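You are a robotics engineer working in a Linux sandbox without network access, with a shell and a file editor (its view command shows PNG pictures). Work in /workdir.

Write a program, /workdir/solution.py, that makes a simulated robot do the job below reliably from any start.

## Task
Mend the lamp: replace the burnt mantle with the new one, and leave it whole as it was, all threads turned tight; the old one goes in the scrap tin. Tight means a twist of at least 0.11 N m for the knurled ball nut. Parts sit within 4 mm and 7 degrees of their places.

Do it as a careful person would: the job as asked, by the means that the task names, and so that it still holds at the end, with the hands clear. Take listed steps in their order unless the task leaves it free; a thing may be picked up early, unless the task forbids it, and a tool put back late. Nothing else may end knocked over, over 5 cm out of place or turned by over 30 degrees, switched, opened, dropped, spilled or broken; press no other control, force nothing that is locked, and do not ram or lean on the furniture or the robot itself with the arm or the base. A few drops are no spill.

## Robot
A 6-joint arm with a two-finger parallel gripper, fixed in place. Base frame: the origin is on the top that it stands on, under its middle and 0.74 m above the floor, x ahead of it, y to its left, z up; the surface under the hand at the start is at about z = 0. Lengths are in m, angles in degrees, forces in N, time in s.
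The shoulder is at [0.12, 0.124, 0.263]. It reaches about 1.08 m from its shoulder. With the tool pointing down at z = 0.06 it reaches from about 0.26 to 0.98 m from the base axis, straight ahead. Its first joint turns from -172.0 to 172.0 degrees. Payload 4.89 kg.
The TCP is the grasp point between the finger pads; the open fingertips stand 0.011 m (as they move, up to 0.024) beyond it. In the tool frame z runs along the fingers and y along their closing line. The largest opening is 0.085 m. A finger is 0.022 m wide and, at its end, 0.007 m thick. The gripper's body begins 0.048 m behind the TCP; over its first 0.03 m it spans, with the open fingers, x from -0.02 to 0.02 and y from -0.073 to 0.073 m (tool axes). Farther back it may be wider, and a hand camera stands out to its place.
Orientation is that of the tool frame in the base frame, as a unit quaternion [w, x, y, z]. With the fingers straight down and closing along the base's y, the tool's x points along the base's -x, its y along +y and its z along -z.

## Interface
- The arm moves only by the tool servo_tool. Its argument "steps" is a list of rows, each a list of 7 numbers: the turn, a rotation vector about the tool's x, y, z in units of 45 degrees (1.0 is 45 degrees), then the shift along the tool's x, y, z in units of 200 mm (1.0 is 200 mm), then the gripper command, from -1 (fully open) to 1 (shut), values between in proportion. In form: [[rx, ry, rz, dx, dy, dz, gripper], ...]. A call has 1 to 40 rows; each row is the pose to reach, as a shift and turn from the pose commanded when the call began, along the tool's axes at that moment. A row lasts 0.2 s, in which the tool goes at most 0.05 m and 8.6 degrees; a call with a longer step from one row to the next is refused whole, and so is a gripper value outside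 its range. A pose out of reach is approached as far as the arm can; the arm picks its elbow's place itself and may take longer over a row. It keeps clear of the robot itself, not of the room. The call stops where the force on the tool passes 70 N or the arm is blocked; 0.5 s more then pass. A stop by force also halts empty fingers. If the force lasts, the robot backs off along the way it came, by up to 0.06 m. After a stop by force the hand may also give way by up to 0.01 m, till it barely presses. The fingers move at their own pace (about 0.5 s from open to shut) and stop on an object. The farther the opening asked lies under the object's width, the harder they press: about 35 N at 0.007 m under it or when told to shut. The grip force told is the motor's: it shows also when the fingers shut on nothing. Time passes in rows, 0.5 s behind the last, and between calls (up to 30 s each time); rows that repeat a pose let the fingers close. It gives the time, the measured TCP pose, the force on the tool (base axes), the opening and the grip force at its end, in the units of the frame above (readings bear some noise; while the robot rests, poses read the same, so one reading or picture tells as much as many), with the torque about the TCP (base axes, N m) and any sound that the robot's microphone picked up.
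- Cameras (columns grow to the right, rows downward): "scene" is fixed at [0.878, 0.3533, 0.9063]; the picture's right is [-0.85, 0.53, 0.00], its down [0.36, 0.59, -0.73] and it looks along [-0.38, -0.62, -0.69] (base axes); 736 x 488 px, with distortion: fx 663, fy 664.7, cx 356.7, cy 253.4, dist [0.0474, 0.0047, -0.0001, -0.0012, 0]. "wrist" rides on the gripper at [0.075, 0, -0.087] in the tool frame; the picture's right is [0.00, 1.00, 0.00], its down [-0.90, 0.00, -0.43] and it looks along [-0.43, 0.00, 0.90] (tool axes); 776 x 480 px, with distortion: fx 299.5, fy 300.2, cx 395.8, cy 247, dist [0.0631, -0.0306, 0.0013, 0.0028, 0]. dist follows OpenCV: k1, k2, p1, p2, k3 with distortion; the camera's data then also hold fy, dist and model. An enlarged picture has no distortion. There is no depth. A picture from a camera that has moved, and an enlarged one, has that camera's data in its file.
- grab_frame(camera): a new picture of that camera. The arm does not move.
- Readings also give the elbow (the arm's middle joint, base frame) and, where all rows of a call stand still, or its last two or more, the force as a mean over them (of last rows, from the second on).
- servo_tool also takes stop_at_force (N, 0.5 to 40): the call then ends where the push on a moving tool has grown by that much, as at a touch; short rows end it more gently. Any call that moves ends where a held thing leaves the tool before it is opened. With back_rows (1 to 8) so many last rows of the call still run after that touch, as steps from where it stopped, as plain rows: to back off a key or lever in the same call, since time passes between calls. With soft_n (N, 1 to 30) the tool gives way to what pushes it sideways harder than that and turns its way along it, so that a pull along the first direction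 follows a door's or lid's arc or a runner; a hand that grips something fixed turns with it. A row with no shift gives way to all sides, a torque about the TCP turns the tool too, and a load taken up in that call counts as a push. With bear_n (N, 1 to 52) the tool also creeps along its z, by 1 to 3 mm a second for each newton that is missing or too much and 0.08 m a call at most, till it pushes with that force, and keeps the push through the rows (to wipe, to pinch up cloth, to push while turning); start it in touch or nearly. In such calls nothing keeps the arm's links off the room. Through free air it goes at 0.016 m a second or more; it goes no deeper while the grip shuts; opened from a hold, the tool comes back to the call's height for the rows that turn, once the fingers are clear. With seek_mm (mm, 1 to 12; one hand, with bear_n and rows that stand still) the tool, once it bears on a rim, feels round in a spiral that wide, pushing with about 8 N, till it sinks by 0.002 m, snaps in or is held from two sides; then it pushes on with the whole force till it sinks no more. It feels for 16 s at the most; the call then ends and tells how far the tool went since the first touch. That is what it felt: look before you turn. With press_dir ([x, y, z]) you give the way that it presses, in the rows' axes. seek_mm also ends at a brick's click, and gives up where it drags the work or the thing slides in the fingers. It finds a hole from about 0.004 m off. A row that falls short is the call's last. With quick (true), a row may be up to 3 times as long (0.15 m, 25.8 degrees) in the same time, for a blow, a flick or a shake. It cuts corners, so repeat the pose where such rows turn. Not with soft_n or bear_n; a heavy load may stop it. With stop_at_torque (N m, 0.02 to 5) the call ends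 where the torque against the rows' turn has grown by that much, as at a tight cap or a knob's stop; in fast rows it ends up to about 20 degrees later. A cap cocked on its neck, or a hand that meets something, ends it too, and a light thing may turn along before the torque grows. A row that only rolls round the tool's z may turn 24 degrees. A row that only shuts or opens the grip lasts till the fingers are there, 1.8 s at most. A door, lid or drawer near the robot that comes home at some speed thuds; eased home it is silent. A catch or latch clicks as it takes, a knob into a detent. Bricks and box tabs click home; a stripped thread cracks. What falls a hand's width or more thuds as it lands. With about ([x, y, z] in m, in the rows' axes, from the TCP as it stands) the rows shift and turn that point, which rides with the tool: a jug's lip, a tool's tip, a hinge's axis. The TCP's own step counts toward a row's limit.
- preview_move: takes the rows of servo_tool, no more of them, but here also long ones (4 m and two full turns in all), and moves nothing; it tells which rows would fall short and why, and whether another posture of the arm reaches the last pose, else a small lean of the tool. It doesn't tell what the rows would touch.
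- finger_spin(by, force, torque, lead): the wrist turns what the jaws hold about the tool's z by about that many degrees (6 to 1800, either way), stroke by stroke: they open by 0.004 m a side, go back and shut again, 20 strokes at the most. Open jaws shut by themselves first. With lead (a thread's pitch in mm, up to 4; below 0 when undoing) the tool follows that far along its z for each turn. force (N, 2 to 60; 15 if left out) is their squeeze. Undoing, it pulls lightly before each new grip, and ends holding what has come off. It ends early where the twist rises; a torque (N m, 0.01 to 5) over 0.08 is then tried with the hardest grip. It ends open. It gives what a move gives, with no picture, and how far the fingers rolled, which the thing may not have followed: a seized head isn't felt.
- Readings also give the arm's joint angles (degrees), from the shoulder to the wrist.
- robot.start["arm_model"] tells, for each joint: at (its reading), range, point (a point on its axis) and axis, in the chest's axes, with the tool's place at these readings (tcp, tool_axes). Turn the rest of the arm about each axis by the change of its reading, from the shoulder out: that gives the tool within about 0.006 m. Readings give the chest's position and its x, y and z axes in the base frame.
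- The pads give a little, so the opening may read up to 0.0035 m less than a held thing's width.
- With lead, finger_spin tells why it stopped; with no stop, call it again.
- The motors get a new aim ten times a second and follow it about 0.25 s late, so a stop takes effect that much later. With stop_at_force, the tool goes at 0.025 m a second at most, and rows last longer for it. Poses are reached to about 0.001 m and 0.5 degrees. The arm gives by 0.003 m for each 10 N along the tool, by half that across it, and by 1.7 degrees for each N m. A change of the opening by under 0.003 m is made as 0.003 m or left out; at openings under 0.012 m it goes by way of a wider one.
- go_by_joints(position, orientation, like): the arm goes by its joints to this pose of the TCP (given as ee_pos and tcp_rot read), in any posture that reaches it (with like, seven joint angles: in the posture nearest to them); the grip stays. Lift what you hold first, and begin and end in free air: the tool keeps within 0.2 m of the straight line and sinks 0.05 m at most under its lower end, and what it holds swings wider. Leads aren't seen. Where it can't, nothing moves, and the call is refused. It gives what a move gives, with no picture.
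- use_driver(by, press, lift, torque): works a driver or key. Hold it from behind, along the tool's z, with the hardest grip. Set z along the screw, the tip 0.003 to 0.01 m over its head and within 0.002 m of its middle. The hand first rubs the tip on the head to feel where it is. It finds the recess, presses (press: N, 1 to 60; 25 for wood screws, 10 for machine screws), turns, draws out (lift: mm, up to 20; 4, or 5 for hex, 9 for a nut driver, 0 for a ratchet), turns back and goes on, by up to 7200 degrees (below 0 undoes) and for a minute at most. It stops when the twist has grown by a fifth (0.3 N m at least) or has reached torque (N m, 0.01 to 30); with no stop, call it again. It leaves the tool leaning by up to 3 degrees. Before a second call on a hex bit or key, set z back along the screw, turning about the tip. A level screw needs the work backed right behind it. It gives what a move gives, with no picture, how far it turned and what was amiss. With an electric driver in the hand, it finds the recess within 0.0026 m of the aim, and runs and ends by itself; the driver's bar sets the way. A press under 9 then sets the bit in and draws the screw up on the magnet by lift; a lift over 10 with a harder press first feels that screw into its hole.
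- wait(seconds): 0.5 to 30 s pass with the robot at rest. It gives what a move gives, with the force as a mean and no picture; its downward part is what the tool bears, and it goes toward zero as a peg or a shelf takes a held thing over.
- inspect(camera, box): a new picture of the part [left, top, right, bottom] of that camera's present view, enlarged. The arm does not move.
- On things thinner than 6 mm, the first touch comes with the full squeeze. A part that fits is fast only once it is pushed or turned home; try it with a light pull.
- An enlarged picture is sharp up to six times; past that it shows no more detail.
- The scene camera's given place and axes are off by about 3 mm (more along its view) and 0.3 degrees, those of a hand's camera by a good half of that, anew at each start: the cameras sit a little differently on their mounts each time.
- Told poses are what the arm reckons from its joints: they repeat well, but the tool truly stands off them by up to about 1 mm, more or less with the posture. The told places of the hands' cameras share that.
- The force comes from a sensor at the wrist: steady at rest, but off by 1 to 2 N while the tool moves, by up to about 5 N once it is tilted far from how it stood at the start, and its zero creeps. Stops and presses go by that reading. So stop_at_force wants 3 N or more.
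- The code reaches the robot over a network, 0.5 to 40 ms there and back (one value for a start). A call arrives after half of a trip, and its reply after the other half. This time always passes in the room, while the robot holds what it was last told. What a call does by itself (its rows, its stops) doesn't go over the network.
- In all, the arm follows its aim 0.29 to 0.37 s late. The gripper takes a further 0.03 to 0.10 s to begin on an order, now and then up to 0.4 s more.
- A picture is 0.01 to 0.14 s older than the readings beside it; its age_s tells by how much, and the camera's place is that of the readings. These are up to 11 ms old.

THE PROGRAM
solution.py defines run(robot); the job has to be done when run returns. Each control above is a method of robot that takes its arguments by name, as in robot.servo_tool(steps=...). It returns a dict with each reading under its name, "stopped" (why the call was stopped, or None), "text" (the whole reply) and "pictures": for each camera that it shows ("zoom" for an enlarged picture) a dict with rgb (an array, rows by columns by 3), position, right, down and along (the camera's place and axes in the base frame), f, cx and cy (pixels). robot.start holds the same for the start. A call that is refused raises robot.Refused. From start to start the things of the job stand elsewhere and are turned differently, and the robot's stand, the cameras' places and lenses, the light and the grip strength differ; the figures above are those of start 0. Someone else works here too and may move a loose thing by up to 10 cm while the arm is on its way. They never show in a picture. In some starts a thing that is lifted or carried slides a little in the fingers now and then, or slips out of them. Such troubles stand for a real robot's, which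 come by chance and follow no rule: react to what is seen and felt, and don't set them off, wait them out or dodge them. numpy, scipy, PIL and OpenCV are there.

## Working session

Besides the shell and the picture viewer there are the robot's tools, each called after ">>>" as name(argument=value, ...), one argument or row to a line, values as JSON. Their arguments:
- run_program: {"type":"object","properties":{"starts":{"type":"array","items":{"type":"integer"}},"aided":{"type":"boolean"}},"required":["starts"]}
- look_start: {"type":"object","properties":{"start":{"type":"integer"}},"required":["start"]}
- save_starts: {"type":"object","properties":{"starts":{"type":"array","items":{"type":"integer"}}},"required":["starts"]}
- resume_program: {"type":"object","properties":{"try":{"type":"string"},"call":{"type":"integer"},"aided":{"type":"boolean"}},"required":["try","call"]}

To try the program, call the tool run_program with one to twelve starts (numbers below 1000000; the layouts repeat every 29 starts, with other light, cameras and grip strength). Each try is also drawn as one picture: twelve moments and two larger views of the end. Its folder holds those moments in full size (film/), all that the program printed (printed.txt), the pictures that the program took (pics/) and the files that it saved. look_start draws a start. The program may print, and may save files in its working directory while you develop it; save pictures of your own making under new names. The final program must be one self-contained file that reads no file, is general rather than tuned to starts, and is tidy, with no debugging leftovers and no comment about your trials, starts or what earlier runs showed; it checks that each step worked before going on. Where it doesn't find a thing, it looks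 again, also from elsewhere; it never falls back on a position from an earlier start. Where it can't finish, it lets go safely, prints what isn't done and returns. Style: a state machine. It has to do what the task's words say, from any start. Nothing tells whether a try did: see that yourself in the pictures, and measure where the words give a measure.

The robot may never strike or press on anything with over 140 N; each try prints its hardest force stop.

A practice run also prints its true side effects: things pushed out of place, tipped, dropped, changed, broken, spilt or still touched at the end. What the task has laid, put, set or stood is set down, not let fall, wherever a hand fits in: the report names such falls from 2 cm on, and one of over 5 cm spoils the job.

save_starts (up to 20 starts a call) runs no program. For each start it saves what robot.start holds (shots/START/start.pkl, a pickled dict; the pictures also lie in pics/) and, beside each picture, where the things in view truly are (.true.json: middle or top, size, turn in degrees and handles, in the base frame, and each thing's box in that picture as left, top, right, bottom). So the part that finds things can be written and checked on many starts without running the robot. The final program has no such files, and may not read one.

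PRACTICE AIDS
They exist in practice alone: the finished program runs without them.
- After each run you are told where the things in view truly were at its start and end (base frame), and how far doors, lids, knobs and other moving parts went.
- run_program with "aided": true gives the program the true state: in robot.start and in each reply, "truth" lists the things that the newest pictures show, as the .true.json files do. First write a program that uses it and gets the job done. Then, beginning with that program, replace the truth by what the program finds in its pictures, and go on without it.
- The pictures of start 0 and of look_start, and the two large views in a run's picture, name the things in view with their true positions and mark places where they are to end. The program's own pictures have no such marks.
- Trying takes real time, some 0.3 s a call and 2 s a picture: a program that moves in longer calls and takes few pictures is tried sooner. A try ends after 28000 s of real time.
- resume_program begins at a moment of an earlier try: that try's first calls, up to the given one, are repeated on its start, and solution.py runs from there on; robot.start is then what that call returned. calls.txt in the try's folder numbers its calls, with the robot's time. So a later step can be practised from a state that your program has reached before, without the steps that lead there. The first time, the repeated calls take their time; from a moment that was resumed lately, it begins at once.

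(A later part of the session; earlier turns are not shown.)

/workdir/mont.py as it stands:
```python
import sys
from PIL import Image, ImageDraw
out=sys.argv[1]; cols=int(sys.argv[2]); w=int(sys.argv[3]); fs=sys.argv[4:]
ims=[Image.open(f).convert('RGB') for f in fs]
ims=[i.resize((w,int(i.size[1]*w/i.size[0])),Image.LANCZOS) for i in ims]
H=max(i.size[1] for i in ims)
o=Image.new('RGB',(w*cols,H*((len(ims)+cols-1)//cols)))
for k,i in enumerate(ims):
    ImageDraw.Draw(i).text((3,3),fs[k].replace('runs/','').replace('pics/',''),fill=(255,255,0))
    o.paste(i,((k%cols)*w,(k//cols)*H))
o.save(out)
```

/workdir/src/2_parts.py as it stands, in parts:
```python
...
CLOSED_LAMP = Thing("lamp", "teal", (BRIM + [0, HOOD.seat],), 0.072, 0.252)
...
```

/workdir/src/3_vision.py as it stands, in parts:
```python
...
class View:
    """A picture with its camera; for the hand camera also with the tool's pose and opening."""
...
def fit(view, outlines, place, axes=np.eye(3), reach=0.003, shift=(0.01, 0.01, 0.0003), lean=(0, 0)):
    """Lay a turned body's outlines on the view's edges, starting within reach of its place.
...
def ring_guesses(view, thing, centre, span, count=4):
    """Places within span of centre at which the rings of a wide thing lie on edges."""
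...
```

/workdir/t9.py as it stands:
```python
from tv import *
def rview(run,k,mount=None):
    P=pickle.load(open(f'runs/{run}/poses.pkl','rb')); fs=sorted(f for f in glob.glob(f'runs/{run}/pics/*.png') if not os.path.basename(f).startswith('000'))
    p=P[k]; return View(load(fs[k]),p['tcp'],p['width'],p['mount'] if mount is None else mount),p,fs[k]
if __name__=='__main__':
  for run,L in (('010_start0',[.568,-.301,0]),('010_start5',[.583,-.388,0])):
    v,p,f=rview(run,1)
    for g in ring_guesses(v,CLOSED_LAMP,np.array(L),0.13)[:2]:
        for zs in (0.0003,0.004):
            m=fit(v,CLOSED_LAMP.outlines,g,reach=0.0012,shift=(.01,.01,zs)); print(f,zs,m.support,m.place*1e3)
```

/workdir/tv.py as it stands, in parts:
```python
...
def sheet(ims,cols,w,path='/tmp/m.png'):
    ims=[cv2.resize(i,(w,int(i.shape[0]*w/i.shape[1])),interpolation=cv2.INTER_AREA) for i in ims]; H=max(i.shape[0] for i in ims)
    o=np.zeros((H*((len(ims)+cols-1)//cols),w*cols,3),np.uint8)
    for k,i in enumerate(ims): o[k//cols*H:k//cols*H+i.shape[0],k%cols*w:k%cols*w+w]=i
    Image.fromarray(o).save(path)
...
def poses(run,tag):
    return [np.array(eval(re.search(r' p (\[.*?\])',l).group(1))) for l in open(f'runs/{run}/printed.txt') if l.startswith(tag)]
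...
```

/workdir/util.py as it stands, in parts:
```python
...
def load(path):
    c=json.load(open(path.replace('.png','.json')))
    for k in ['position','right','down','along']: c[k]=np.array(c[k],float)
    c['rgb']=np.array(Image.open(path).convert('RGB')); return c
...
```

>>> run_program(
  starts=[11,13,15,16,17,18,19,20],
  aided=true,
)

```text
start 11: the program ran to its end; ended at 331 s after 178 calls; force stops 0; side effects: mantle burnt was dropped, not set down; picture: runs/014_start11/film.png
truly, at the start (base frame, m): camp lamp base middle [0.56, -0.322, 0.118], turned 116.0 degrees; white mantle middle [0.57, -0.343, 0.139], turned 116.0 degrees; new mantle middle [0.341, -0.15, 0.023], turned 167.0 degrees; glass globe middle [0.56, -0.322, 0.143], turned 116.0 degrees; lamp hood middle [0.56, -0.322, 0.198], turned 116.0 degrees; rain cover middle [0.56, -0.322, 0.222], turned 116.0 degrees; knurled ball nut middle [0.56, -0.322, 0.242], turned 116.0 degrees; burnt mantle middle [0.549, -0.3, 0.139], turned 116.0 degrees; mantle scrap top [0.79, -0.378, 0.004], turned 160.0 degrees
truly, at the end (base frame, m): camp lamp base middle [0.56, -0.322, 0.118], turned 116.0 degrees; white mantle middle [0.57, -0.343, 0.139], turned 116.0 degrees; new mantle middle [0.734, -0.162, 0.023], turned 152.0 degrees; glass globe middle [0.58, -0.011, 0.048], turned -59.0 degrees; lamp hood middle [0.465, 0.033, 0.017], turned 111.0 degrees; rain cover middle [0.652, 0.0, 0.008], turned 123.0 degrees; knurled ball nut middle [0.476, -0.138, 0.011], turned 171.0 degrees; burnt mantle middle [0.564, -0.221, 0.011], turned 109.0 degrees; mantle scrap top [0.79, -0.378, 0.004], turned 160.0 degrees; scrap tin middle [0.79, -0.378, 0.011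], turned 160.0 degrees
DROP ball nut over [479.8, -142.1, 0.0] ends [0.476, -0.138, 0.011] moved 0.006 tilt 0 yaw 171.0 [0.0, 0.021] []
The ball nut is set aside.
DROP rain cover over [619.8, -62.1, 0.0] ends [0.652, 0.0, 0.008] moved 0.070 tilt 0 yaw 123.0 [0.0, 0.017] []
The rain cover is set aside.
DROP hood over [479.8, 17.9, 0.0] ends [0.467, 0.032, 0.017] moved 0.019 tilt 0 yaw 110.0 [0.0, 0.033] []
The hood is set aside.
DROP globe over [719.8, -182.1, 0.0] ends [0.58, -0.011, 0.048] moved 0.221 tilt 177 yaw -59.0 [-0.001, 0.097] []
The globe is set aside.
DROP burnt mantle over [719.8, -162.1, 0.0] ends [0.564, -0.221, 0.011] moved 0.167 tilt 89 yaw 109.0 [-0.001, 0.024] []
The burnt mantle is put in the scrap tin.
DROP new mantle over [719.8, -162.1, 0.0] ends [0.734, -0.162, 0.023] moved 0.014 tilt 0 yaw 152.0 [0.0, 0.045] []
The new mantle is fitted to the lamp.
The lamp is mended and the burnt mantle is in the scrap tin.

start 13: the program ran to its end; ended at 456 s after 245 calls; force stops 0; side effects: mantle burnt was dropped, not set down; picture: runs/014_start13/film.png
truly, at the start (base frame, m): camp lamp base middle [0.633, -0.213, 0.118], turned 139.0 degrees; white mantle middle [0.651, -0.229, 0.139], turned 139.0 degrees; new mantle middle [0.451, -0.322, 0.023], turned -138.0 degrees; glass globe middle [0.633, -0.213, 0.143], turned 139.0 degrees; lamp hood middle [0.633, -0.213, 0.198], turned 139.0 degrees; rain cover middle [0.633, -0.213, 0.222], turned 139.0 degrees; knurled ball nut middle [0.633, -0.213, 0.242], turned 139.0 degrees; burnt mantle middle [0.614, -0.197, 0.139], turned 139.0 degrees; mantle scrap top [0.817, -0.3, 0.004], turned 152.0 degrees
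truly, at the end (base frame, m): camp lamp base middle [0.633, -0.214, 0.118], turned 142.0 degrees; white mantle middle [0.652, -0.229, 0.139], turned 142.0 degrees; new mantle middle [0.477, -0.299, 0.011], turned -155.0 degrees; glass globe middle [0.594, -0.377, 0.051], turned -174.0 degrees; lamp hood middle [0.752, 0.007, 0.017], turned 151.0 degrees; rain cover middle [0.545, -0.002, 0.008], turned 137.0 degrees; knurled ball nut middle [0.527, -0.162, 0.011], turned -160.0 degrees; burnt mantle middle [0.413, -0.211, 0.023], turned 142.0 degrees; mantle scrap top [0.817, -0.3, 0.004], turned 152.0 degrees; camp lamp leaflet middle [0.265, -0.489, 0.133], turned -169.0 degrees
PARK, ball nut: the rows must be a list of 1 to 40 entries
RECOVER, ball nut: it left the fingers
PARK, ball nut: the rows must be a list of 1 to 40 entries
RECOVER, ball nut: it left the fingers
PARK, ball nut: the rows must be a list of 1 to 40 entries
RECOVER, ball nut: it left the fingers
DROP ball nut over [612.5, 6.4, 0.0] ends [0.527, -0.162, 0.011] moved 0.189 tilt 158 yaw -158.0 [-0.004, 0.026] []
The ball nut is set aside.
DROP rain cover over [552.5, -13.6, 0.0] ends [0.545, -0.002, 0.008] moved 0.014 tilt 0 yaw 137.0 [0.0, 0.017] []
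The rain cover is set aside.
DROP hood over [752.5, 26.4, 0.0] ends [0.752, 0.007, 0.017] moved 0.019 tilt 0 yaw 151.0 [0.0, 0.033] []
The hood is set aside.
DROP globe over [612.5, -453.6, 0.0] ends [0.594, -0.377, 0.051] moved 0.079 tilt 90 yaw -174.0 [-0.021, 0.124] []
The globe is set aside.
DROP burnt mantle over [432.5, -213.6, 0.0] ends [0.413, -0.211, 0.023] moved 0.020 tilt 0 yaw 142.0 [0.0, 0.045] []
The burnt mantle is put in the scrap tin.
DROP new mantle over [432.5, -93.6, 0.0] ends [0.477, -0.299, 0.011] moved 0.210 tilt 89 yaw -155.0 [-0.003, 0.026] []
The new mantle is fitted to the lamp.
The lamp is mended and the burnt mantle is in the scrap tin.

start 15: the program ran to its end; ended at 148 s after 88 calls; force stops 0; side effects: none; picture: runs/014_start15/film.png
truly, at the start (base frame, m): camp lamp base middle [0.512, -0.257, 0.118], turned 135.0 degrees; white mantle middle [0.528, -0.274, 0.139], turned 135.0 degrees; new mantle middle [0.299, -0.216, 0.023], turned 150.0 degrees; glass globe middle [0.512, -0.257, 0.143], turned 135.0 degrees; lamp hood middle [0.512, -0.257, 0.198], turned 135.0 degrees; rain cover middle [0.512, -0.257, 0.222], turned 135.0 degrees; knurled ball nut middle [0.512, -0.257, 0.242], turned 135.0 degrees; burnt mantle middle [0.495, -0.24, 0.139], turned 135.0 degrees; mantle scrap top [0.704, -0.227, 0.004], turned 144.0 degrees
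truly, at the end (base frame, m): camp lamp base middle [0.512, -0.257, 0.118], turned 135.0 degrees; white mantle middle [0.528, -0.274, 0.139], turned 135.0 degrees; new mantle middle [0.299, -0.216, 0.023], turned 150.0 degrees; glass globe middle [0.512, -0.257, 0.143], turned 135.0 degrees; lamp hood middle [0.512, -0.257, 0.198], turned 135.0 degrees; rain cover middle [0.512, -0.257, 0.222], turned 135.0 degrees; knurled ball nut middle [0.512, -0.257, 0.242], turned 135.0 degrees; burnt mantle middle [0.495, -0.24, 0.139], turned 135.0 degrees; mantle scrap top [0.704, -0.227, 0.004], turned 144.0 degrees; scrap tin middle [0.704, -0.227, 0.011], turned 144.0 degrees
SURVEY, ball nut: the lamp is not where it seemed to be
SURVEY, ball nut: the lamp is not where it seemed to be
SURVEY, ball nut: the lamp is not where it seemed to be
SURVEY, ball nut: the lamp is not where it seemed to be
SURVEY, ball nut: the lamp is not where it seemed to be
SURVEY, ball nut: the lamp is not where it seemed to be
SURVEY, ball nut: the lamp is not where it seemed to be
SURVEY, ball nut: the lamp is not where it seemed to be
SURVEY, ball nut: the lamp is not where it seemed to be
SURVEY, ball nut: the lamp is not where it seemed to be
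Not done: the ball nut is not set aside.
Not done: the rain cover is not set aside.
Not done: the hood is not set aside.
Not done: the globe is not set aside.
Not done: the burnt mantle is not put in the scrap tin.
Not done: the new mantle is not fitted to the lamp.
Not done: the globe is not fitted to the lamp.
Not done: the hood is not fitted to the lamp.
Not done: the rain cover is not fitted to the lamp.
Not done: the ball nut is not fitted to the lamp.

start 16: the program ran to its end; ended at 318 s after 176 calls; force stops 0; side effects: mantle burnt was dropped, not set down; picture: runs/014_start16/film.png
truly, at the start (base frame, m): camp lamp base middle [0.593, -0.232, 0.118], turned -177.0 degrees; white mantle middle [0.617, -0.231, 0.139], turned -177.0 degrees; new mantle middle [0.749, -0.092, 0.023], turned -46.0 degrees; glass globe middle [0.593, -0.232, 0.143], turned -177.0 degrees; lamp hood middle [0.593, -0.232, 0.198], turned -177.0 degrees; rain cover middle [0.593, -0.232, 0.222], turned -177.0 degrees; knurled ball nut middle [0.593, -0.232, 0.242], turned -177.0 degrees; burnt mantle middle [0.569, -0.233, 0.139], turned -177.0 degrees; mantle scrap top [0.811, -0.233, 0.004], turned 152.0 degrees; camp lamp leaflet middle [0.216, -0.39, 0.133], turned 173.0 degrees
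truly, at the end (base frame, m): camp lamp base middle [0.593, -0.232, 0.118], turned -177.0 degrees; white mantle middle [0.617, -0.231, 0.139], turned -177.0 degrees; new mantle middle [0.66, -0.075, 0.023], turned 0.0 degrees; glass globe middle [0.531, -0.38, 0.051], turned -172.0 degrees; lamp hood middle [0.691, 0.105, 0.017], turned 174.0 degrees; rain cover middle [0.52, -0.04, 0.008], turned 177.0 degrees; knurled ball nut middle [0.185, -0.016, 0.011], turned -60.0 degrees; burnt mantle middle [0.418, -0.194, 0.011], turned 171.0 degrees; mantle scrap top [0.811, -0.233, 0.004], turned 152.0 degrees; scrap tin middle [0.811, -0.233, 0.011], turned 152.0 degrees
DROP ball nut over [514.4, -52.7, 0.0] ends [0.185, -0.016, 0.011] moved 0.331 tilt 180 yaw -60.0 [0.0, 0.021] []
The ball nut is set aside.
DROP rain cover over [514.4, -32.7, 0.0] ends [0.52, -0.04, 0.008] moved 0.009 tilt 0 yaw 177.0 [0.0, 0.017] []
The rain cover is set aside.
DROP hood over [694.4, 87.3, 0.0] ends [0.691, 0.105, 0.017] moved 0.018 tilt 0 yaw 174.0 [0.0, 0.033] []
The hood is set aside.
DROP globe over [554.4, -472.7, 0.0] ends [0.531, -0.38, 0.051] moved 0.096 tilt 90 yaw -172.0 [-0.003, 0.105] []
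The globe is set aside.
DROP burnt mantle over [434.4, -172.7, 0.0] ends [0.418, -0.194, 0.011] moved 0.027 tilt 89 yaw 171.0 [-0.005, 0.028] []
The burnt mantle is put in the scrap tin.
DROP new mantle over [654.4, -72.7, 0.0] ends [0.66, -0.075, 0.023] moved 0.006 tilt 0 yaw 0.0 [0.0, 0.045] []
The new mantle is fitted to the lamp.
The lamp is mended and the burnt mantle is in the scrap tin.

start 17: the program ran to its end; ended at 315 s after 176 calls; force stops 0; side effects: mantle burnt was dropped, not set down; picture: runs/014_start17/film.png
truly, at the start (base frame, m): camp lamp base middle [0.602, -0.307, 0.118], turned 126.0 degrees; white mantle middle [0.616, -0.326, 0.139], turned 126.0 degrees; new mantle middle [0.396, -0.352, 0.023], turned 125.0 degrees; glass globe middle [0.602, -0.307, 0.143], turned 126.0 degrees; lamp hood middle [0.602, -0.307, 0.198], turned 126.0 degrees; rain cover middle [0.602, -0.307, 0.222], turned 126.0 degrees; knurled ball nut middle [0.602, -0.307, 0.242], turned 126.0 degrees; burnt mantle middle [0.587, -0.287, 0.139], turned 126.0 degrees; mantle scrap top [0.863, -0.386, 0.004], turned 150.0 degrees
truly, at the end (base frame, m): camp lamp base middle [0.602, -0.306, 0.118], turned 126.0 degrees; white mantle middle [0.616, -0.325, 0.139], turned 126.0 degrees; new mantle middle [0.437, -0.099, 0.011], turned 112.0 degrees; glass globe middle [0.455, -0.469, 0.051], turned 49.0 degrees; lamp hood middle [0.755, -0.068, 0.017], turned 126.0 degrees; rain cover middle [0.603, -0.087, 0.008], turned 132.0 degrees; knurled ball nut middle [0.51, -0.207, 0.012], turned -113.0 degrees; burnt mantle middle [0.313, -0.285, 0.011], turned 145.0 degrees; mantle scrap top [0.863, -0.386, 0.004], turned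 150.0 degrees
DROP ball nut over [441.4, -187.2, 0.0] ends [0.51, -0.207, 0.012] moved 0.071 tilt 125 yaw -113.0 [-0.008, 0.031] []
view something is in the hand's way
The ball nut is set aside.
DROP rain cover over [601.4, -87.2, 0.0] ends [0.603, -0.087, 0.008] moved 0.002 tilt 0 yaw 132.0 [0.0, 0.017] []
The rain cover is set aside.
DROP hood over [761.4, -47.2, 0.0] ends [0.755, -0.068, 0.017] moved 0.022 tilt 0 yaw 126.0 [0.0, 0.033] []
The hood is set aside.
DROP globe over [541.4, -547.2, 0.0] ends [0.455, -0.469, 0.051] moved 0.117 tilt 90 yaw 49.0 [-0.008, 0.111] []
The globe is set aside.
DROP burnt mantle over [461.4, -107.2, 0.0] ends [0.313, -0.285, 0.011] moved 0.232 tilt 89 yaw 145.0 [-0.001, 0.023] []
The burnt mantle is put in the scrap tin.
DROP new mantle over [461.4, -107.2, 0.0] ends [0.437, -0.099, 0.011] moved 0.026 tilt 89 yaw 112.0 [-0.001, 0.024] []
The new mantle is fitted to the lamp.
The lamp is mended and the burnt mantle is in the scrap tin.

start 18: the program ran to its end; ended at 331 s after 174 calls; force stops 0; side effects: camp lantern globe broken; mantle burnt was dropped, not set down; picture: runs/014_start18/film.png
truly, at the start (base frame, m): camp lamp base middle [0.643, -0.148, 0.118], turned -157.0 degrees; white mantle middle [0.665, -0.139, 0.139], turned -157.0 degrees; new mantle middle [0.301, -0.195, 0.023], turned 157.0 degrees; glass globe middle [0.643, -0.148, 0.143], turned -157.0 degrees; lamp hood middle [0.643, -0.148, 0.198], turned -157.0 degrees; rain cover middle [0.643, -0.148, 0.222], turned -157.0 degrees; knurled ball nut middle [0.643, -0.148, 0.242], turned -157.0 degrees; burnt mantle middle [0.621, -0.158, 0.139], turned -157.0 degrees; mantle scrap top [0.812, -0.353, 0.004],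 turned 161.0 degrees
truly, at the end (base frame, m): camp lamp base middle [0.643, -0.148, 0.118], turned -157.0 degrees; white mantle middle [0.665, -0.138, 0.139], turned -157.0 degrees; new mantle middle [0.734, -0.084, 0.011], turned 2.0 degrees; lamp hood middle [0.482, -0.324, 0.017], turned -152.0 degrees; rain cover middle [0.544, 0.003, 0.008], turned -167.0 degrees; knurled ball nut middle [0.224, -0.363, 0.011], turned -67.0 degrees; burnt mantle middle [0.444, -0.126, 0.023], turned 171.0 degrees; mantle scrap top [0.812, -0.353, 0.004], turned 161.0 degrees
DROP ball nut over [502.3, -288.0, 0.0] ends [0.224, -0.363, 0.011] moved 0.288 tilt 0 yaw -67.0 [0.0, 0.021] []
The ball nut is set aside.
DROP rain cover over [502.3, 12.0, 0.0] ends [0.544, 0.003, 0.008] moved 0.043 tilt 0 yaw -167.0 [0.0, 0.017] []
The rain cover is set aside.
DROP hood over [462.3, -308.0, 0.0] ends [0.482, -0.324, 0.017] moved 0.025 tilt 0 yaw -152.0 [0.0, 0.033] []
The hood is set aside.
DROP globe over [742.3, 32.0, 0.0] ends [-1.582, 10.023, -60.758] moved 10.258 tilt 113 yaw 142.0 [-60.839, -60.676] []
The globe is set aside.
DROP burnt mantle over [462.3, -128.0, 0.0] ends [0.444, -0.126, 0.023] moved 0.018 tilt 0 yaw 171.0 [0.0, 0.045] []
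The burnt mantle is put in the scrap tin.
DROP new mantle over [702.3, 52.0, 0.0] ends [0.734, -0.084, 0.011] moved 0.140 tilt 89 yaw 2.0 [-0.005, 0.028] []
The new mantle is fitted to the lamp.
The lamp is mended and the burnt mantle is in the scrap tin.

start 19: the program ran to its end; ended at 1543 s after 729 calls; force stops 0; side effects: mantle burnt was dropped, not set down; picture: runs/014_start19/film.png
truly, at the start (base frame, m): camp lamp base middle [0.678, -0.152, 0.118], turned 136.0 degrees; white mantle middle [0.695, -0.169, 0.139], turned 136.0 degrees; new mantle middle [0.456, -0.089, 0.023], turned -113.0 degrees; glass globe middle [0.678, -0.152, 0.143], turned 136.0 degrees; lamp hood middle [0.678, -0.152, 0.198], turned 136.0 degrees; rain cover middle [0.678, -0.152, 0.222], turned 136.0 degrees; knurled ball nut middle [0.678, -0.152, 0.242], turned 136.0 degrees; burnt mantle middle [0.66, -0.135, 0.139], turned 136.0 degrees; mantle scrap top [0.882, -0.134, 0.004], turned -147.0 degrees
truly, at the end (base frame, m): camp lamp base middle [0.678, -0.152, 0.118], turned 136.0 degrees; white mantle middle [0.695, -0.169, 0.139], turned 136.0 degrees; new mantle middle [0.436, -0.008, 0.011], turned 73.0 degrees; glass globe middle [0.482, -0.056, 0.05], turned 109.0 degrees; lamp hood middle [0.421, 0.075, 0.017], turned 142.0 degrees; rain cover middle [0.664, 0.09, 0.008], turned 140.0 degrees; knurled ball nut middle [0.553, 0.012, 0.011], turned -168.0 degrees; burnt mantle middle [0.742, 0.018, 0.023], turned 133.0 degrees; mantle scrap top [0.882, -0.134, 0.004], turned -147.0 degrees; scrap tin middle [0.882, -0.134, 0.011], turned -147.0 degrees
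DROP ball nut over [557.9, 7.8, 0.0] ends [0.553, 0.012, 0.011] moved 0.006 tilt 0 yaw -168.0 [0.0, 0.021] []
The ball nut is set aside.
DROP rain cover over [657.9, 107.8, 0.0] ends [0.664, 0.09, 0.008] moved 0.019 tilt 0 yaw 140.0 [0.0, 0.017] []
The rain cover is set aside.
DROP hood over [437.9, 67.8, 0.0] ends [0.421, 0.075, 0.017] moved 0.018 tilt 0 yaw 142.0 [0.0, 0.033] []
The hood is set aside.
DROP globe over [617.9, -392.2, 0.0] ends [0.481, -0.055, 0.05] moved 0.364 tilt 90 yaw 108.0 [-0.02, 0.121] []
The globe is set aside.
DROP burnt mantle over [737.9, 7.8, 0.0] ends [0.742, 0.018, 0.023] moved 0.011 tilt 0 yaw 133.0 [0.0, 0.045] []
The burnt mantle is put in the scrap tin.
PICK, new mantle: something is in the hand's way
LOCATE, new mantle: it is nowhere to be seen
LOCATE, new mantle: it is nowhere to be seen
LOCATE, new mantle: something is in the hand's way
LOCATE, new mantle: it is nowhere to be seen
LOCATE, new mantle: it is nowhere to be seen
LOCATE, new mantle: it is nowhere to be seen
LOCATE, new mantle: it is nowhere to be seen
LOCATE, new mantle: something is in the hand's way
LOCATE, new mantle: it is nowhere to be seen
LOCATE, new mantle: it is nowhere to be seen
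LOCATE, new mantle: it is nowhere to be seen
LOCATE, new mantle: it is nowhere to be seen
LOCATE, new mantle: it is nowhere to be seen
Not done: the new mantle is not fitted to the lamp.
Not done: the globe is not fitted to the lamp.
Not done: the hood is not fitted to the lamp.
Not done: the rain cover is not fitted to the lamp.
Not done: the ball nut is not fitted to the lamp.

start 20: the program ran to its end; ended at 333 s after 179 calls; force stops 0; side effects: mantle burnt was dropped, not set down; picture: runs/014_start20/film.png
truly, at the start (base frame, m): camp lamp base middle [0.501, -0.319, 0.118], turned -177.0 degrees; new mantle middle [0.432, -0.115, 0.023], turned -155.0 degrees; glass globe middle [0.501, -0.319, 0.143], turned -177.0 degrees; lamp hood middle [0.501, -0.319, 0.198], turned -177.0 degrees; rain cover middle [0.501, -0.319, 0.222], turned -177.0 degrees; knurled ball nut middle [0.501, -0.319, 0.242], turned -177.0 degrees; burnt mantle middle [0.477, -0.32, 0.139], turned -177.0 degrees; mantle scrap top [0.645, -0.266, 0.004], turned 88.0 degrees
truly, at the end (base frame, m): camp lamp base middle [0.501, -0.319, 0.118], turned -177.0 degrees; white mantle middle [0.525, -0.317, 0.139], turned -177.0 degrees; new mantle middle [0.375, -0.21, 0.023], turned -138.0 degrees; glass globe middle [0.696, -0.406, 0.051], turned 15.0 degrees; lamp hood middle [0.733, -0.109, 0.017], turned -178.0 degrees; rain cover middle [0.608, -0.023, 0.008], turned -172.0 degrees; knurled ball nut middle [0.45, -0.018, 0.012], turned 70.0 degrees; burnt mantle middle [0.541, -0.155, 0.023], turned -132.0 degrees; mantle scrap top [0.645, -0.266, 0.004], turned 88.0 degrees
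DROP ball nut over [560.5, -58.4, 0.0] ends [0.45, -0.018, 0.012] moved 0.118 tilt 90 yaw 70.0 [-0.001, 0.024] []
The ball nut is set aside.
DROP rain cover over [600.5, -38.4, 0.0] ends [0.608, -0.023, 0.008] moved 0.017 tilt 0 yaw -172.0 [0.0, 0.017] []
The rain cover is set aside.
DROP hood over [760.5, -58.4, 0.0] ends [0.733, -0.109, 0.017] moved 0.058 tilt 0 yaw -178.0 [0.0, 0.033] []
The hood is set aside.
DROP globe over [540.5, -538.4, 0.0] ends [0.696, -0.406, 0.051] moved 0.204 tilt 90 yaw 15.0 [-0.003, 0.106] []
The globe is set aside.
DROP burnt mantle over [540.5, -138.4, 0.0] ends [0.541, -0.155, 0.023] moved 0.017 tilt 0 yaw -132.0 [0.0, 0.045] []
The burnt mantle is put in the scrap tin.
DROP new mantle over [380.5, -198.4, 0.0] ends [0.375, -0.21, 0.023] moved 0.013 tilt 0 yaw -138.0 [0.0, 0.045] []
The new mantle is fitted to the lamp.
The lamp is mended and the burnt mantle is in the scrap tin.
```

```bash
cd /workdir && head -30 runs/014_start15/log.txt | cut -c1-200; ls runs/014_start15/pics | head; python mont.py /tmp/m.png 2 640 $(ls runs/014_start15/pics/*.png | head -4)
```

```text
== find_lamp ball nut call 0 t 0.0 wall 0
== survey ball nut call 0 t 0.0 wall 3
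   #1 t 3.6 n 9  [520.9, -259.1, 460.4] j6 -107.4 F [-0.4, -0.8, -1.0] Tz 0.04 w 0.0851 0.0
   #2 t 4.6 n 2  [520.3, -258.4, 459.3] j6 -107.6 F [-0.2, -0.5, -0.5] Tz 0.03 w 0.0851 0.1
  #3 grab_frame {'camera': 'wrist'} wall 8
  match lamp [(1.0, 1.0), (1.0, 1.0), (1.0, 1.0), (1.0, 1.0)]
   #4 t 6.4 n 5  [528.8, -224.7, 309.7] j6 -103.8 F [-0.9, 0.3, -0.2] Tz 0.02 w 0.0851 0.1
   #5 t 7.5 n 2  [529.9, -224.7, 309.7] j6 -103.7 F [-1.0, 0.0, -0.3] Tz 0.01 w 0.0851 0.0
  #6 inspect {'camera': 'wrist', 'box': [183, 16, 609, 279]} wall 13
  match lamp [(0.12, 1.0), (0.21, 1.0), (0.12, 1.0), (0.2, 1.0)]
!!  Setback('the lamp is not where it seemed to be')
== recover ball nut call 6 t 7.5 wall 13
== find_lamp ball nut call 6 t 7.5 wall 13
   #7 t 10.1 n 9  [624.0, -0.3, 460.8] j6 -13.8 F [-0.9, -0.2, -0.6] Tz 0.03 w 0.0851 0.1
   #8 t 11.1 n 2  [623.7, -0.0, 459.8] j6 -13.8 F [0.7, 0.0, -1.0] Tz 0.02 w 0.0851 0.0
  #9 grab_frame {'camera': 'wrist'} wall 18
== survey ball nut call 9 t 11.1 wall 19
   #10 t 14.9 n 9  [520.4, -258.9, 459.9] j6 -107.5 F [0.2, 0.0, -0.4] Tz 0.05 w 0.0851 0.0
   #11 t 15.9 n 2  [521.0, -257.9, 460.8] j6 -107.2 F [-0.1, -0.3, 0.0] Tz 0.04 w 0.0851 0.2
  #12 grab_frame {'camera': 'wrist'} wall 24
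  match lamp [(1.0, 1.0), (1.0, 1.0), (1.0, 1.0), (1.0, 1.0)]
   #13 t 17.7 n 5  [529.7, -223.6, 309.9] j6 -104.0 F [-0.3, -0.6, 0.4] Tz 0.02 w 0.0851 0.0
   #14 t 18.7 n 2  [530.0, -224.4, 309.6] j6 -104.0 F [-0.1, 0.0, -0.2] Tz 0.02 w 0.0851 0.1
  #15 inspect {'camera': 'wrist', 'box': [184, 14, 611, 278]} wall 29
  match lamp [(0.15, 1.0), (0.21, 1.0), (0.4, 1.0), (0.19, 1.0)]
!!  Setback('the lamp is not where it seemed to be')
== recover ball nut call 15 t 18.7 wall 29
== find_lamp ball nut call 15 t 18.7 wall 29
   #16 t 23.5 n 20  [444.3, 440.7, 462.5] j6 -9.5 F [0.3, -0.4, -0.7] Tz 0.03 w 0.0851 0.0
   #17 t 24.6 n 2  [441.0, 440.9, 460.4] j6 -8.6 F [0.6, -0.9, -0.2] Tz 0.03 w 0.0851 0.1
000_scene.json
000_scene.png
000_wrist.json
000_wrist.png
003_wrist.json
003_wrist.png
007_zoom.json
007_zoom.png
010_wrist.json
010_wrist.png
```

View /tmp/m.png

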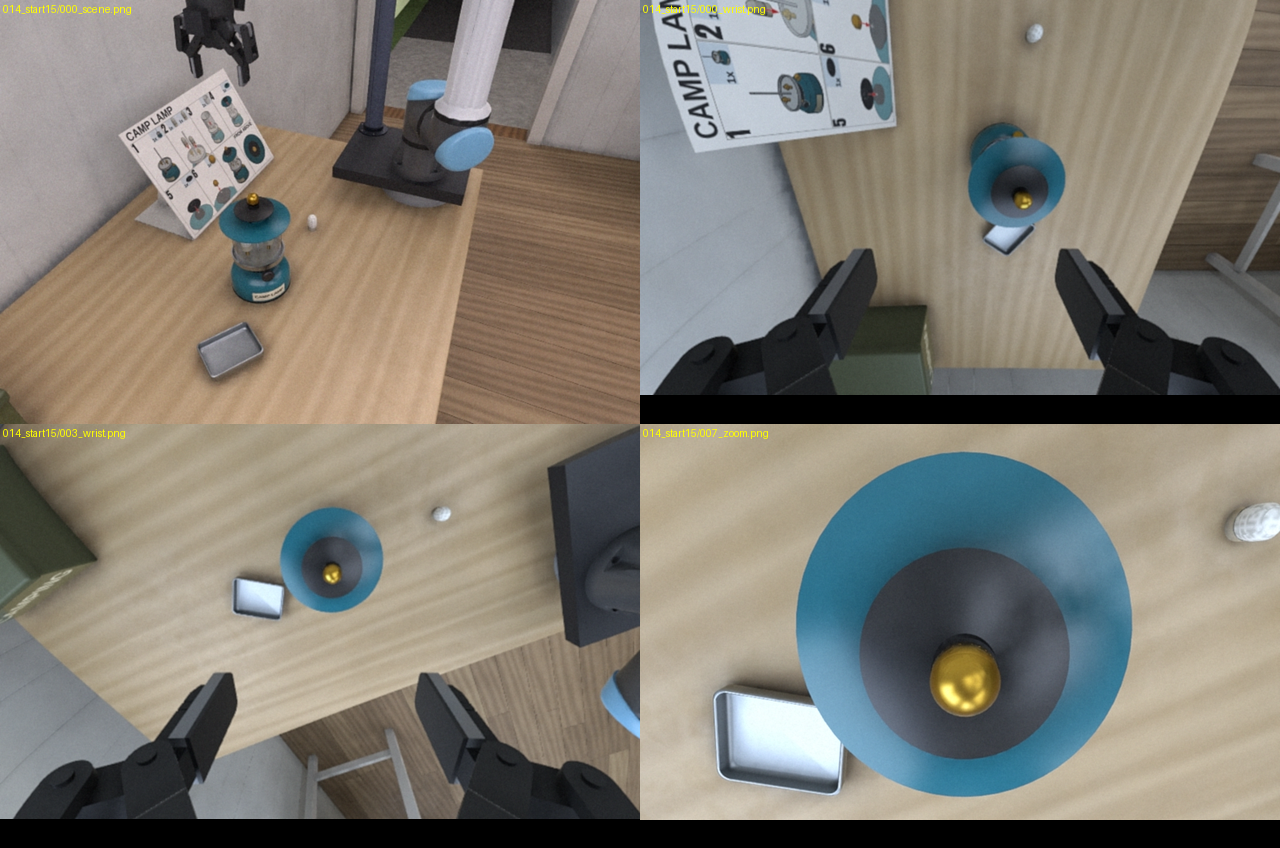

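```bash
cd /workdir && cat > t20.py <<'E'
from t10 import *
for k in (0,1):
    v,p,f=rview('014_start15',k)
    g=ring_guesses(v,CLOSED_LAMP,np.array([.512,-.257,0]),0.13)
    print(f,[np.round(x*1e3) for x in g])
    for reach in (0.0012,0.002,0.003,0.004):
        print(reach,[(round(m.support,2),m.place*1e3) for m in [fit(v,CLOSED_LAMP.outlines,q,reach=reach,shift=(.01,.01,.004)) for q in g]])
E
OMP_NUM_THREADS=1 python t20.py; grep -h ' mount' runs/01[2-4]*/log.txt | cut -c1-70
```

```text
runs/014_start15/pics/003_wrist.png [array([ 513., -257.,    0.]), array([ 513., -253.,    0.]), array([ 513., -261.,    0.]), array([ 517., -257.,    0.])]
0.0012 [(np.float64(1.0), array([ 513.12, -257.27,    3.69])), (np.float64(1.0), array([ 513.12, -257.27,    3.69])), (np.float64(1.0), array([ 513.12, -257.28,    3.69])), (np.float64(1.0), array([ 513.12, -257.27,    3.69]))]
0.002 [(np.float64(1.0), array([ 513.12, -257.27,    3.69])), (np.float64(1.0), array([ 513.12, -257.27,    3.69])), (np.float64(1.0), array([ 513.12, -257.28,    3.69])), (np.float64(1.0), array([ 513.12, -257.27,    3.69]))]
0.003 [(np.float64(1.0), array([ 513.12, -257.27,    3.69])), (np.float64(1.0), array([ 513.12, -257.27,    3.69])), (np.float64(1.0), array([ 513.12, -257.28,    3.69])), (np.float64(1.0), array([ 513.12, -257.27,    3.69]))]
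0.004 [(np.float64(1.0), array([ 513.12, -257.27,    3.69])), (np.float64(1.0), array([ 513.12, -257.27,    3.7 ])), (np.float64(1.0), array([ 513.12, -257.28,    3.7 ])), (np.float64(1.0), array([ 513.11, -257.27,    3.7 ]))]
runs/014_start15/pics/007_zoom.png [array([ 513., -257.,    0.]), array([ 512., -253.,    0.]), array([ 516., -254.,    0.]), array([ 513., -261.,    0.])]
0.0012 [(np.float64(0.36), array([ 513.32, -257.86,    0.55])), (np.float64(0.29), array([ 511.94, -255.01,    0.58])), (np.float64(0.18), array([ 516.02, -254.26,    1.12])), (np.float64(0.22), array([ 512.45, -261.04,   -0.4 ]))]
0.002 [(np.float64(0.99), array([ 512.57, -257.05,    4.87])), (np.float64(0.37), array([ 512.08, -255.76,    2.07])), (np.float64(0.36), array([ 514.75, -256.05,    0.57])), (np.float64(0.22), array([ 512.46, -261.03,   -0.36]))]
0.003 [(np.float64(0.99), array([ 512.57, -257.05,    4.87])), (np.float64(0.99), array([ 512.57, -257.05,    4.87])), (np.float64(0.38), array([ 514.22, -256.45,    1.67])), (np.float64(0.22), array([ 512.44, -261.05,   -0.39]))]
0.004 [(np.float64(0.99), array([ 512.57, -257.05,    4.88])), (np.float64(0.99), array([ 512.57, -257.05,    4.88])), (np.float64(0.99), array([ 512.57, -257.05,    4.88])), (np.float64(0.22), array([ 512.3 , -260.76,   -0.84]))]
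 mount [0.1, -0.0, 3.0] [-0.05, -0.27, -0.29] lamp [568.4, -301.1, 0.0
 mount [2.7, -0.5, -0.4] [-0.24, -0.08, -0.41] lamp [504.0, -370.1, 0.
 mount [-1.5, -1.1, -0.5] [0.16, -0.03, -0.83] lamp [605.6, -186.6, 0.
 mount [0.1, -0.0, 1.0] [-0.11, -0.23, -0.7] lamp [566.8, -185.1, 0.0]
 mount [-0.9, 0.4, 2.2] [-0.18, -0.18, -0.57] lamp [334.4, 719.5, 0.0]
 mount [-1.0, -3.1, 1.8] [-0.08, -0.2, -0.03] lamp [647.4, -224.1, 0.0
 mount [-0.3, -0.3, 2.6] [-0.07, -0.26, -0.39] lamp [717.6, -410.1, 0.
 mount [-1.2, -1.2, 2.3] [0.03, -0.19, -0.4] lamp [583.6, -387.7, 0.0]
 mount [2.7, -0.5, -0.7] [-0.25, -0.1, -0.35] lamp [504.0, -370.4, 0.0
 mount [3.1, -0.6, -0.4] [-0.25, -0.17, -0.67] lamp [610.3, -265.4, 0.
 mount [-0.1, -0.2, 1.0] [-0.12, -0.17, -0.69] lamp [566.9, -185.0, 0.
 mount [0.2, 0.6, -0.4] [-0.07, -0.08, -0.27] lamp [608.2, -268.2, 0.0
 mount [-1.3, -3.0, 1.9] [-0.02, -0.1, -0.21] lamp [647.4, -224.0, 0.0
 mount [-0.2, -0.5, 3.8] [-0.08, -0.31, -0.27] lamp [544.1, -336.2, 0.
 mount [-0.3, -0.1, 2.5] [-0.07, -0.26, -0.34] lamp [717.5, -410.2, 0.
 mount [-1.3, -1.6, 2.3] [0.02, -0.16, -0.7] lamp [583.5, -387.9, 0.0]
 mount [-0.5, 1.2, -2.3] [-0.22, 0.01, -0.48] lamp [675.2, -445.0, 0.0
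 mount [0.8, -2.1, 2.9] [-0.07, -0.36, -0.4] lamp [556.8, -310.3, 0.0]
 mount [-0.4, -1.3, 0.5] [-0.15, -0.18, -0.75] lamp [662.2, -435.0, 0.
 mount [0.7, -0.9, 1.4] [-0.11, -0.11, -0.55] lamp [586.8, -335.7, 0.0
 mount [0.3, 0.6, 2.5] [-0.3, -0.21, -0.32] lamp [559.8, -322.1, 0.0] 
 mount [0.9, -2.8, 1.3] [-0.06, -0.03, -0.89] lamp [632.5, -213.6, 0.0
 mount [-1.3, 1.1, 0.4] [-0.29, -0.12, -0.26] lamp [594.4, -232.7, 0.0
 mount [2.1, -0.6, -0.1] [-0.01, -0.21, -0.66] lamp [601.4, -307.2, 0.
 mount [-0.4, -0.8, -2.7] [-0.08, -0.28, -0.46] lamp [642.3, -148.0, 0
 mount [2.0, 0.5, -0.0] [-0.18, -0.14, -0.62] lamp [677.9, -152.2, 0.0
 mount [0.0, -1.8, 0.7] [0.02, -0.05, -0.36] lamp [500.5, -318.4, 0.0]
```

```bash
cd /workdir && cat > t21.py <<'E'
import pickle,glob,os,sys
from PIL import Image
names={'nut':'knurled ball nut','globe':'glass globe','burnt':'burnt mantle','new':'new mantle'}
def shots(run):
    P=pickle.load(open(f'/workdir/runs/{run}/poses.pkl','rb')); fs=sorted((f for f in glob.glob(f'/workdir/runs/{run}/pics/*.png') if not os.path.basename(f).startswith('000')),key=lambda f:int(os.path.basename(f).split('_')[0]))
    ks=[k for k,p in enumerate(P) if p['call']<0]; out={}
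    for k,n in zip(ks,['nut','cover','hood','globe','burnt','new']):
        out[n]=[(fs[j],P[j]) for j in (k-1,k+1) if j<len(P) and j<len(fs)]
    return out
if __name__=='__main__':
    L=[]
    for s,n in ((13,'nut'),(16,'nut'),(17,'nut'),(20,'nut'),(11,'globe'),(13,'globe'),(16,'globe'),(20,'globe'),(11,'burnt'),(16,'burnt'),(13,'new'),(18,'new')):
        L.append(shots(f'014_start{s}')[n][-1][0].replace('/workdir/',''))
    print(*L)
E
python mont.py /tmp/m.png 3 520 $(python t21.py)
```

```text
(no output)
```

View /tmp/m.png

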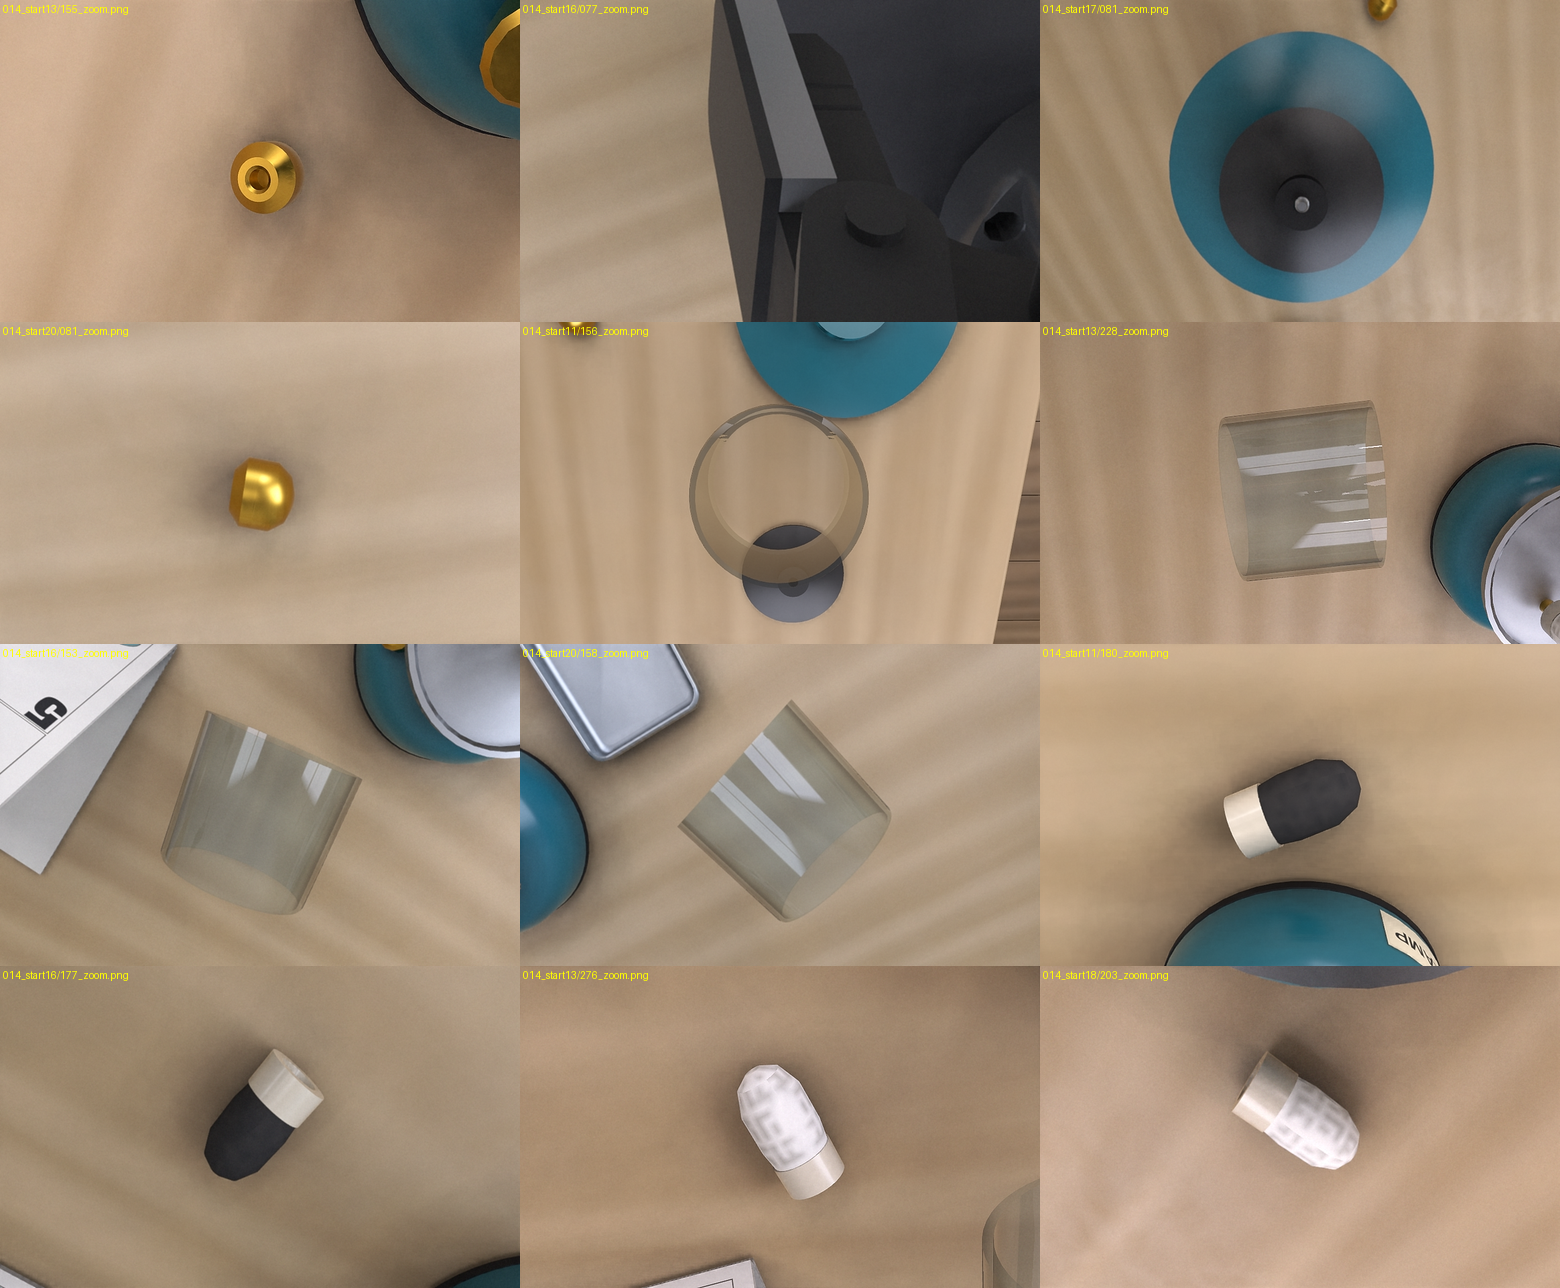

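```bash
cd /workdir && cat > t22.py <<'E'
from t10 import *
from t21 import shots
ims=[]
for s in (13,16,17,19,20,11):
    f,p=shots(f'014_start{s}')['globe'][0]; v=View(load(f),p['tcp'],p['width'],p['mount'])
    rgb=cv2.GaussianBlur(v.rgb,(0,0),0.8)+4; r,g,b=np.moveaxis(rgb,-1,0)
    woody=(r>1.25*b)&(r<2.3*b)&(r>1.06*g)&(g>60); wood=np.median(rgb[woody],axis=0)
    w=np.log(r/b)/np.log(wood[0]/wood[2]); gr=np.log(g/r*wood[0]/wood[1])
    ims+=[np.clip(v.rgb,0,255).astype(np.uint8),cv2.applyColorMap((np.clip(w/1.5,0,1)*255).astype(np.uint8),cv2.COLORMAP_TURBO)[...,::-1],cv2.applyColorMap((np.clip(gr/0.3+0.3,0,1)*255).astype(np.uint8),cv2.COLORMAP_TURBO)[...,::-1]]
sheet(ims,3,480)
E
OMP_NUM_THREADS=1 python t22.py
```

```text
(no output)
```

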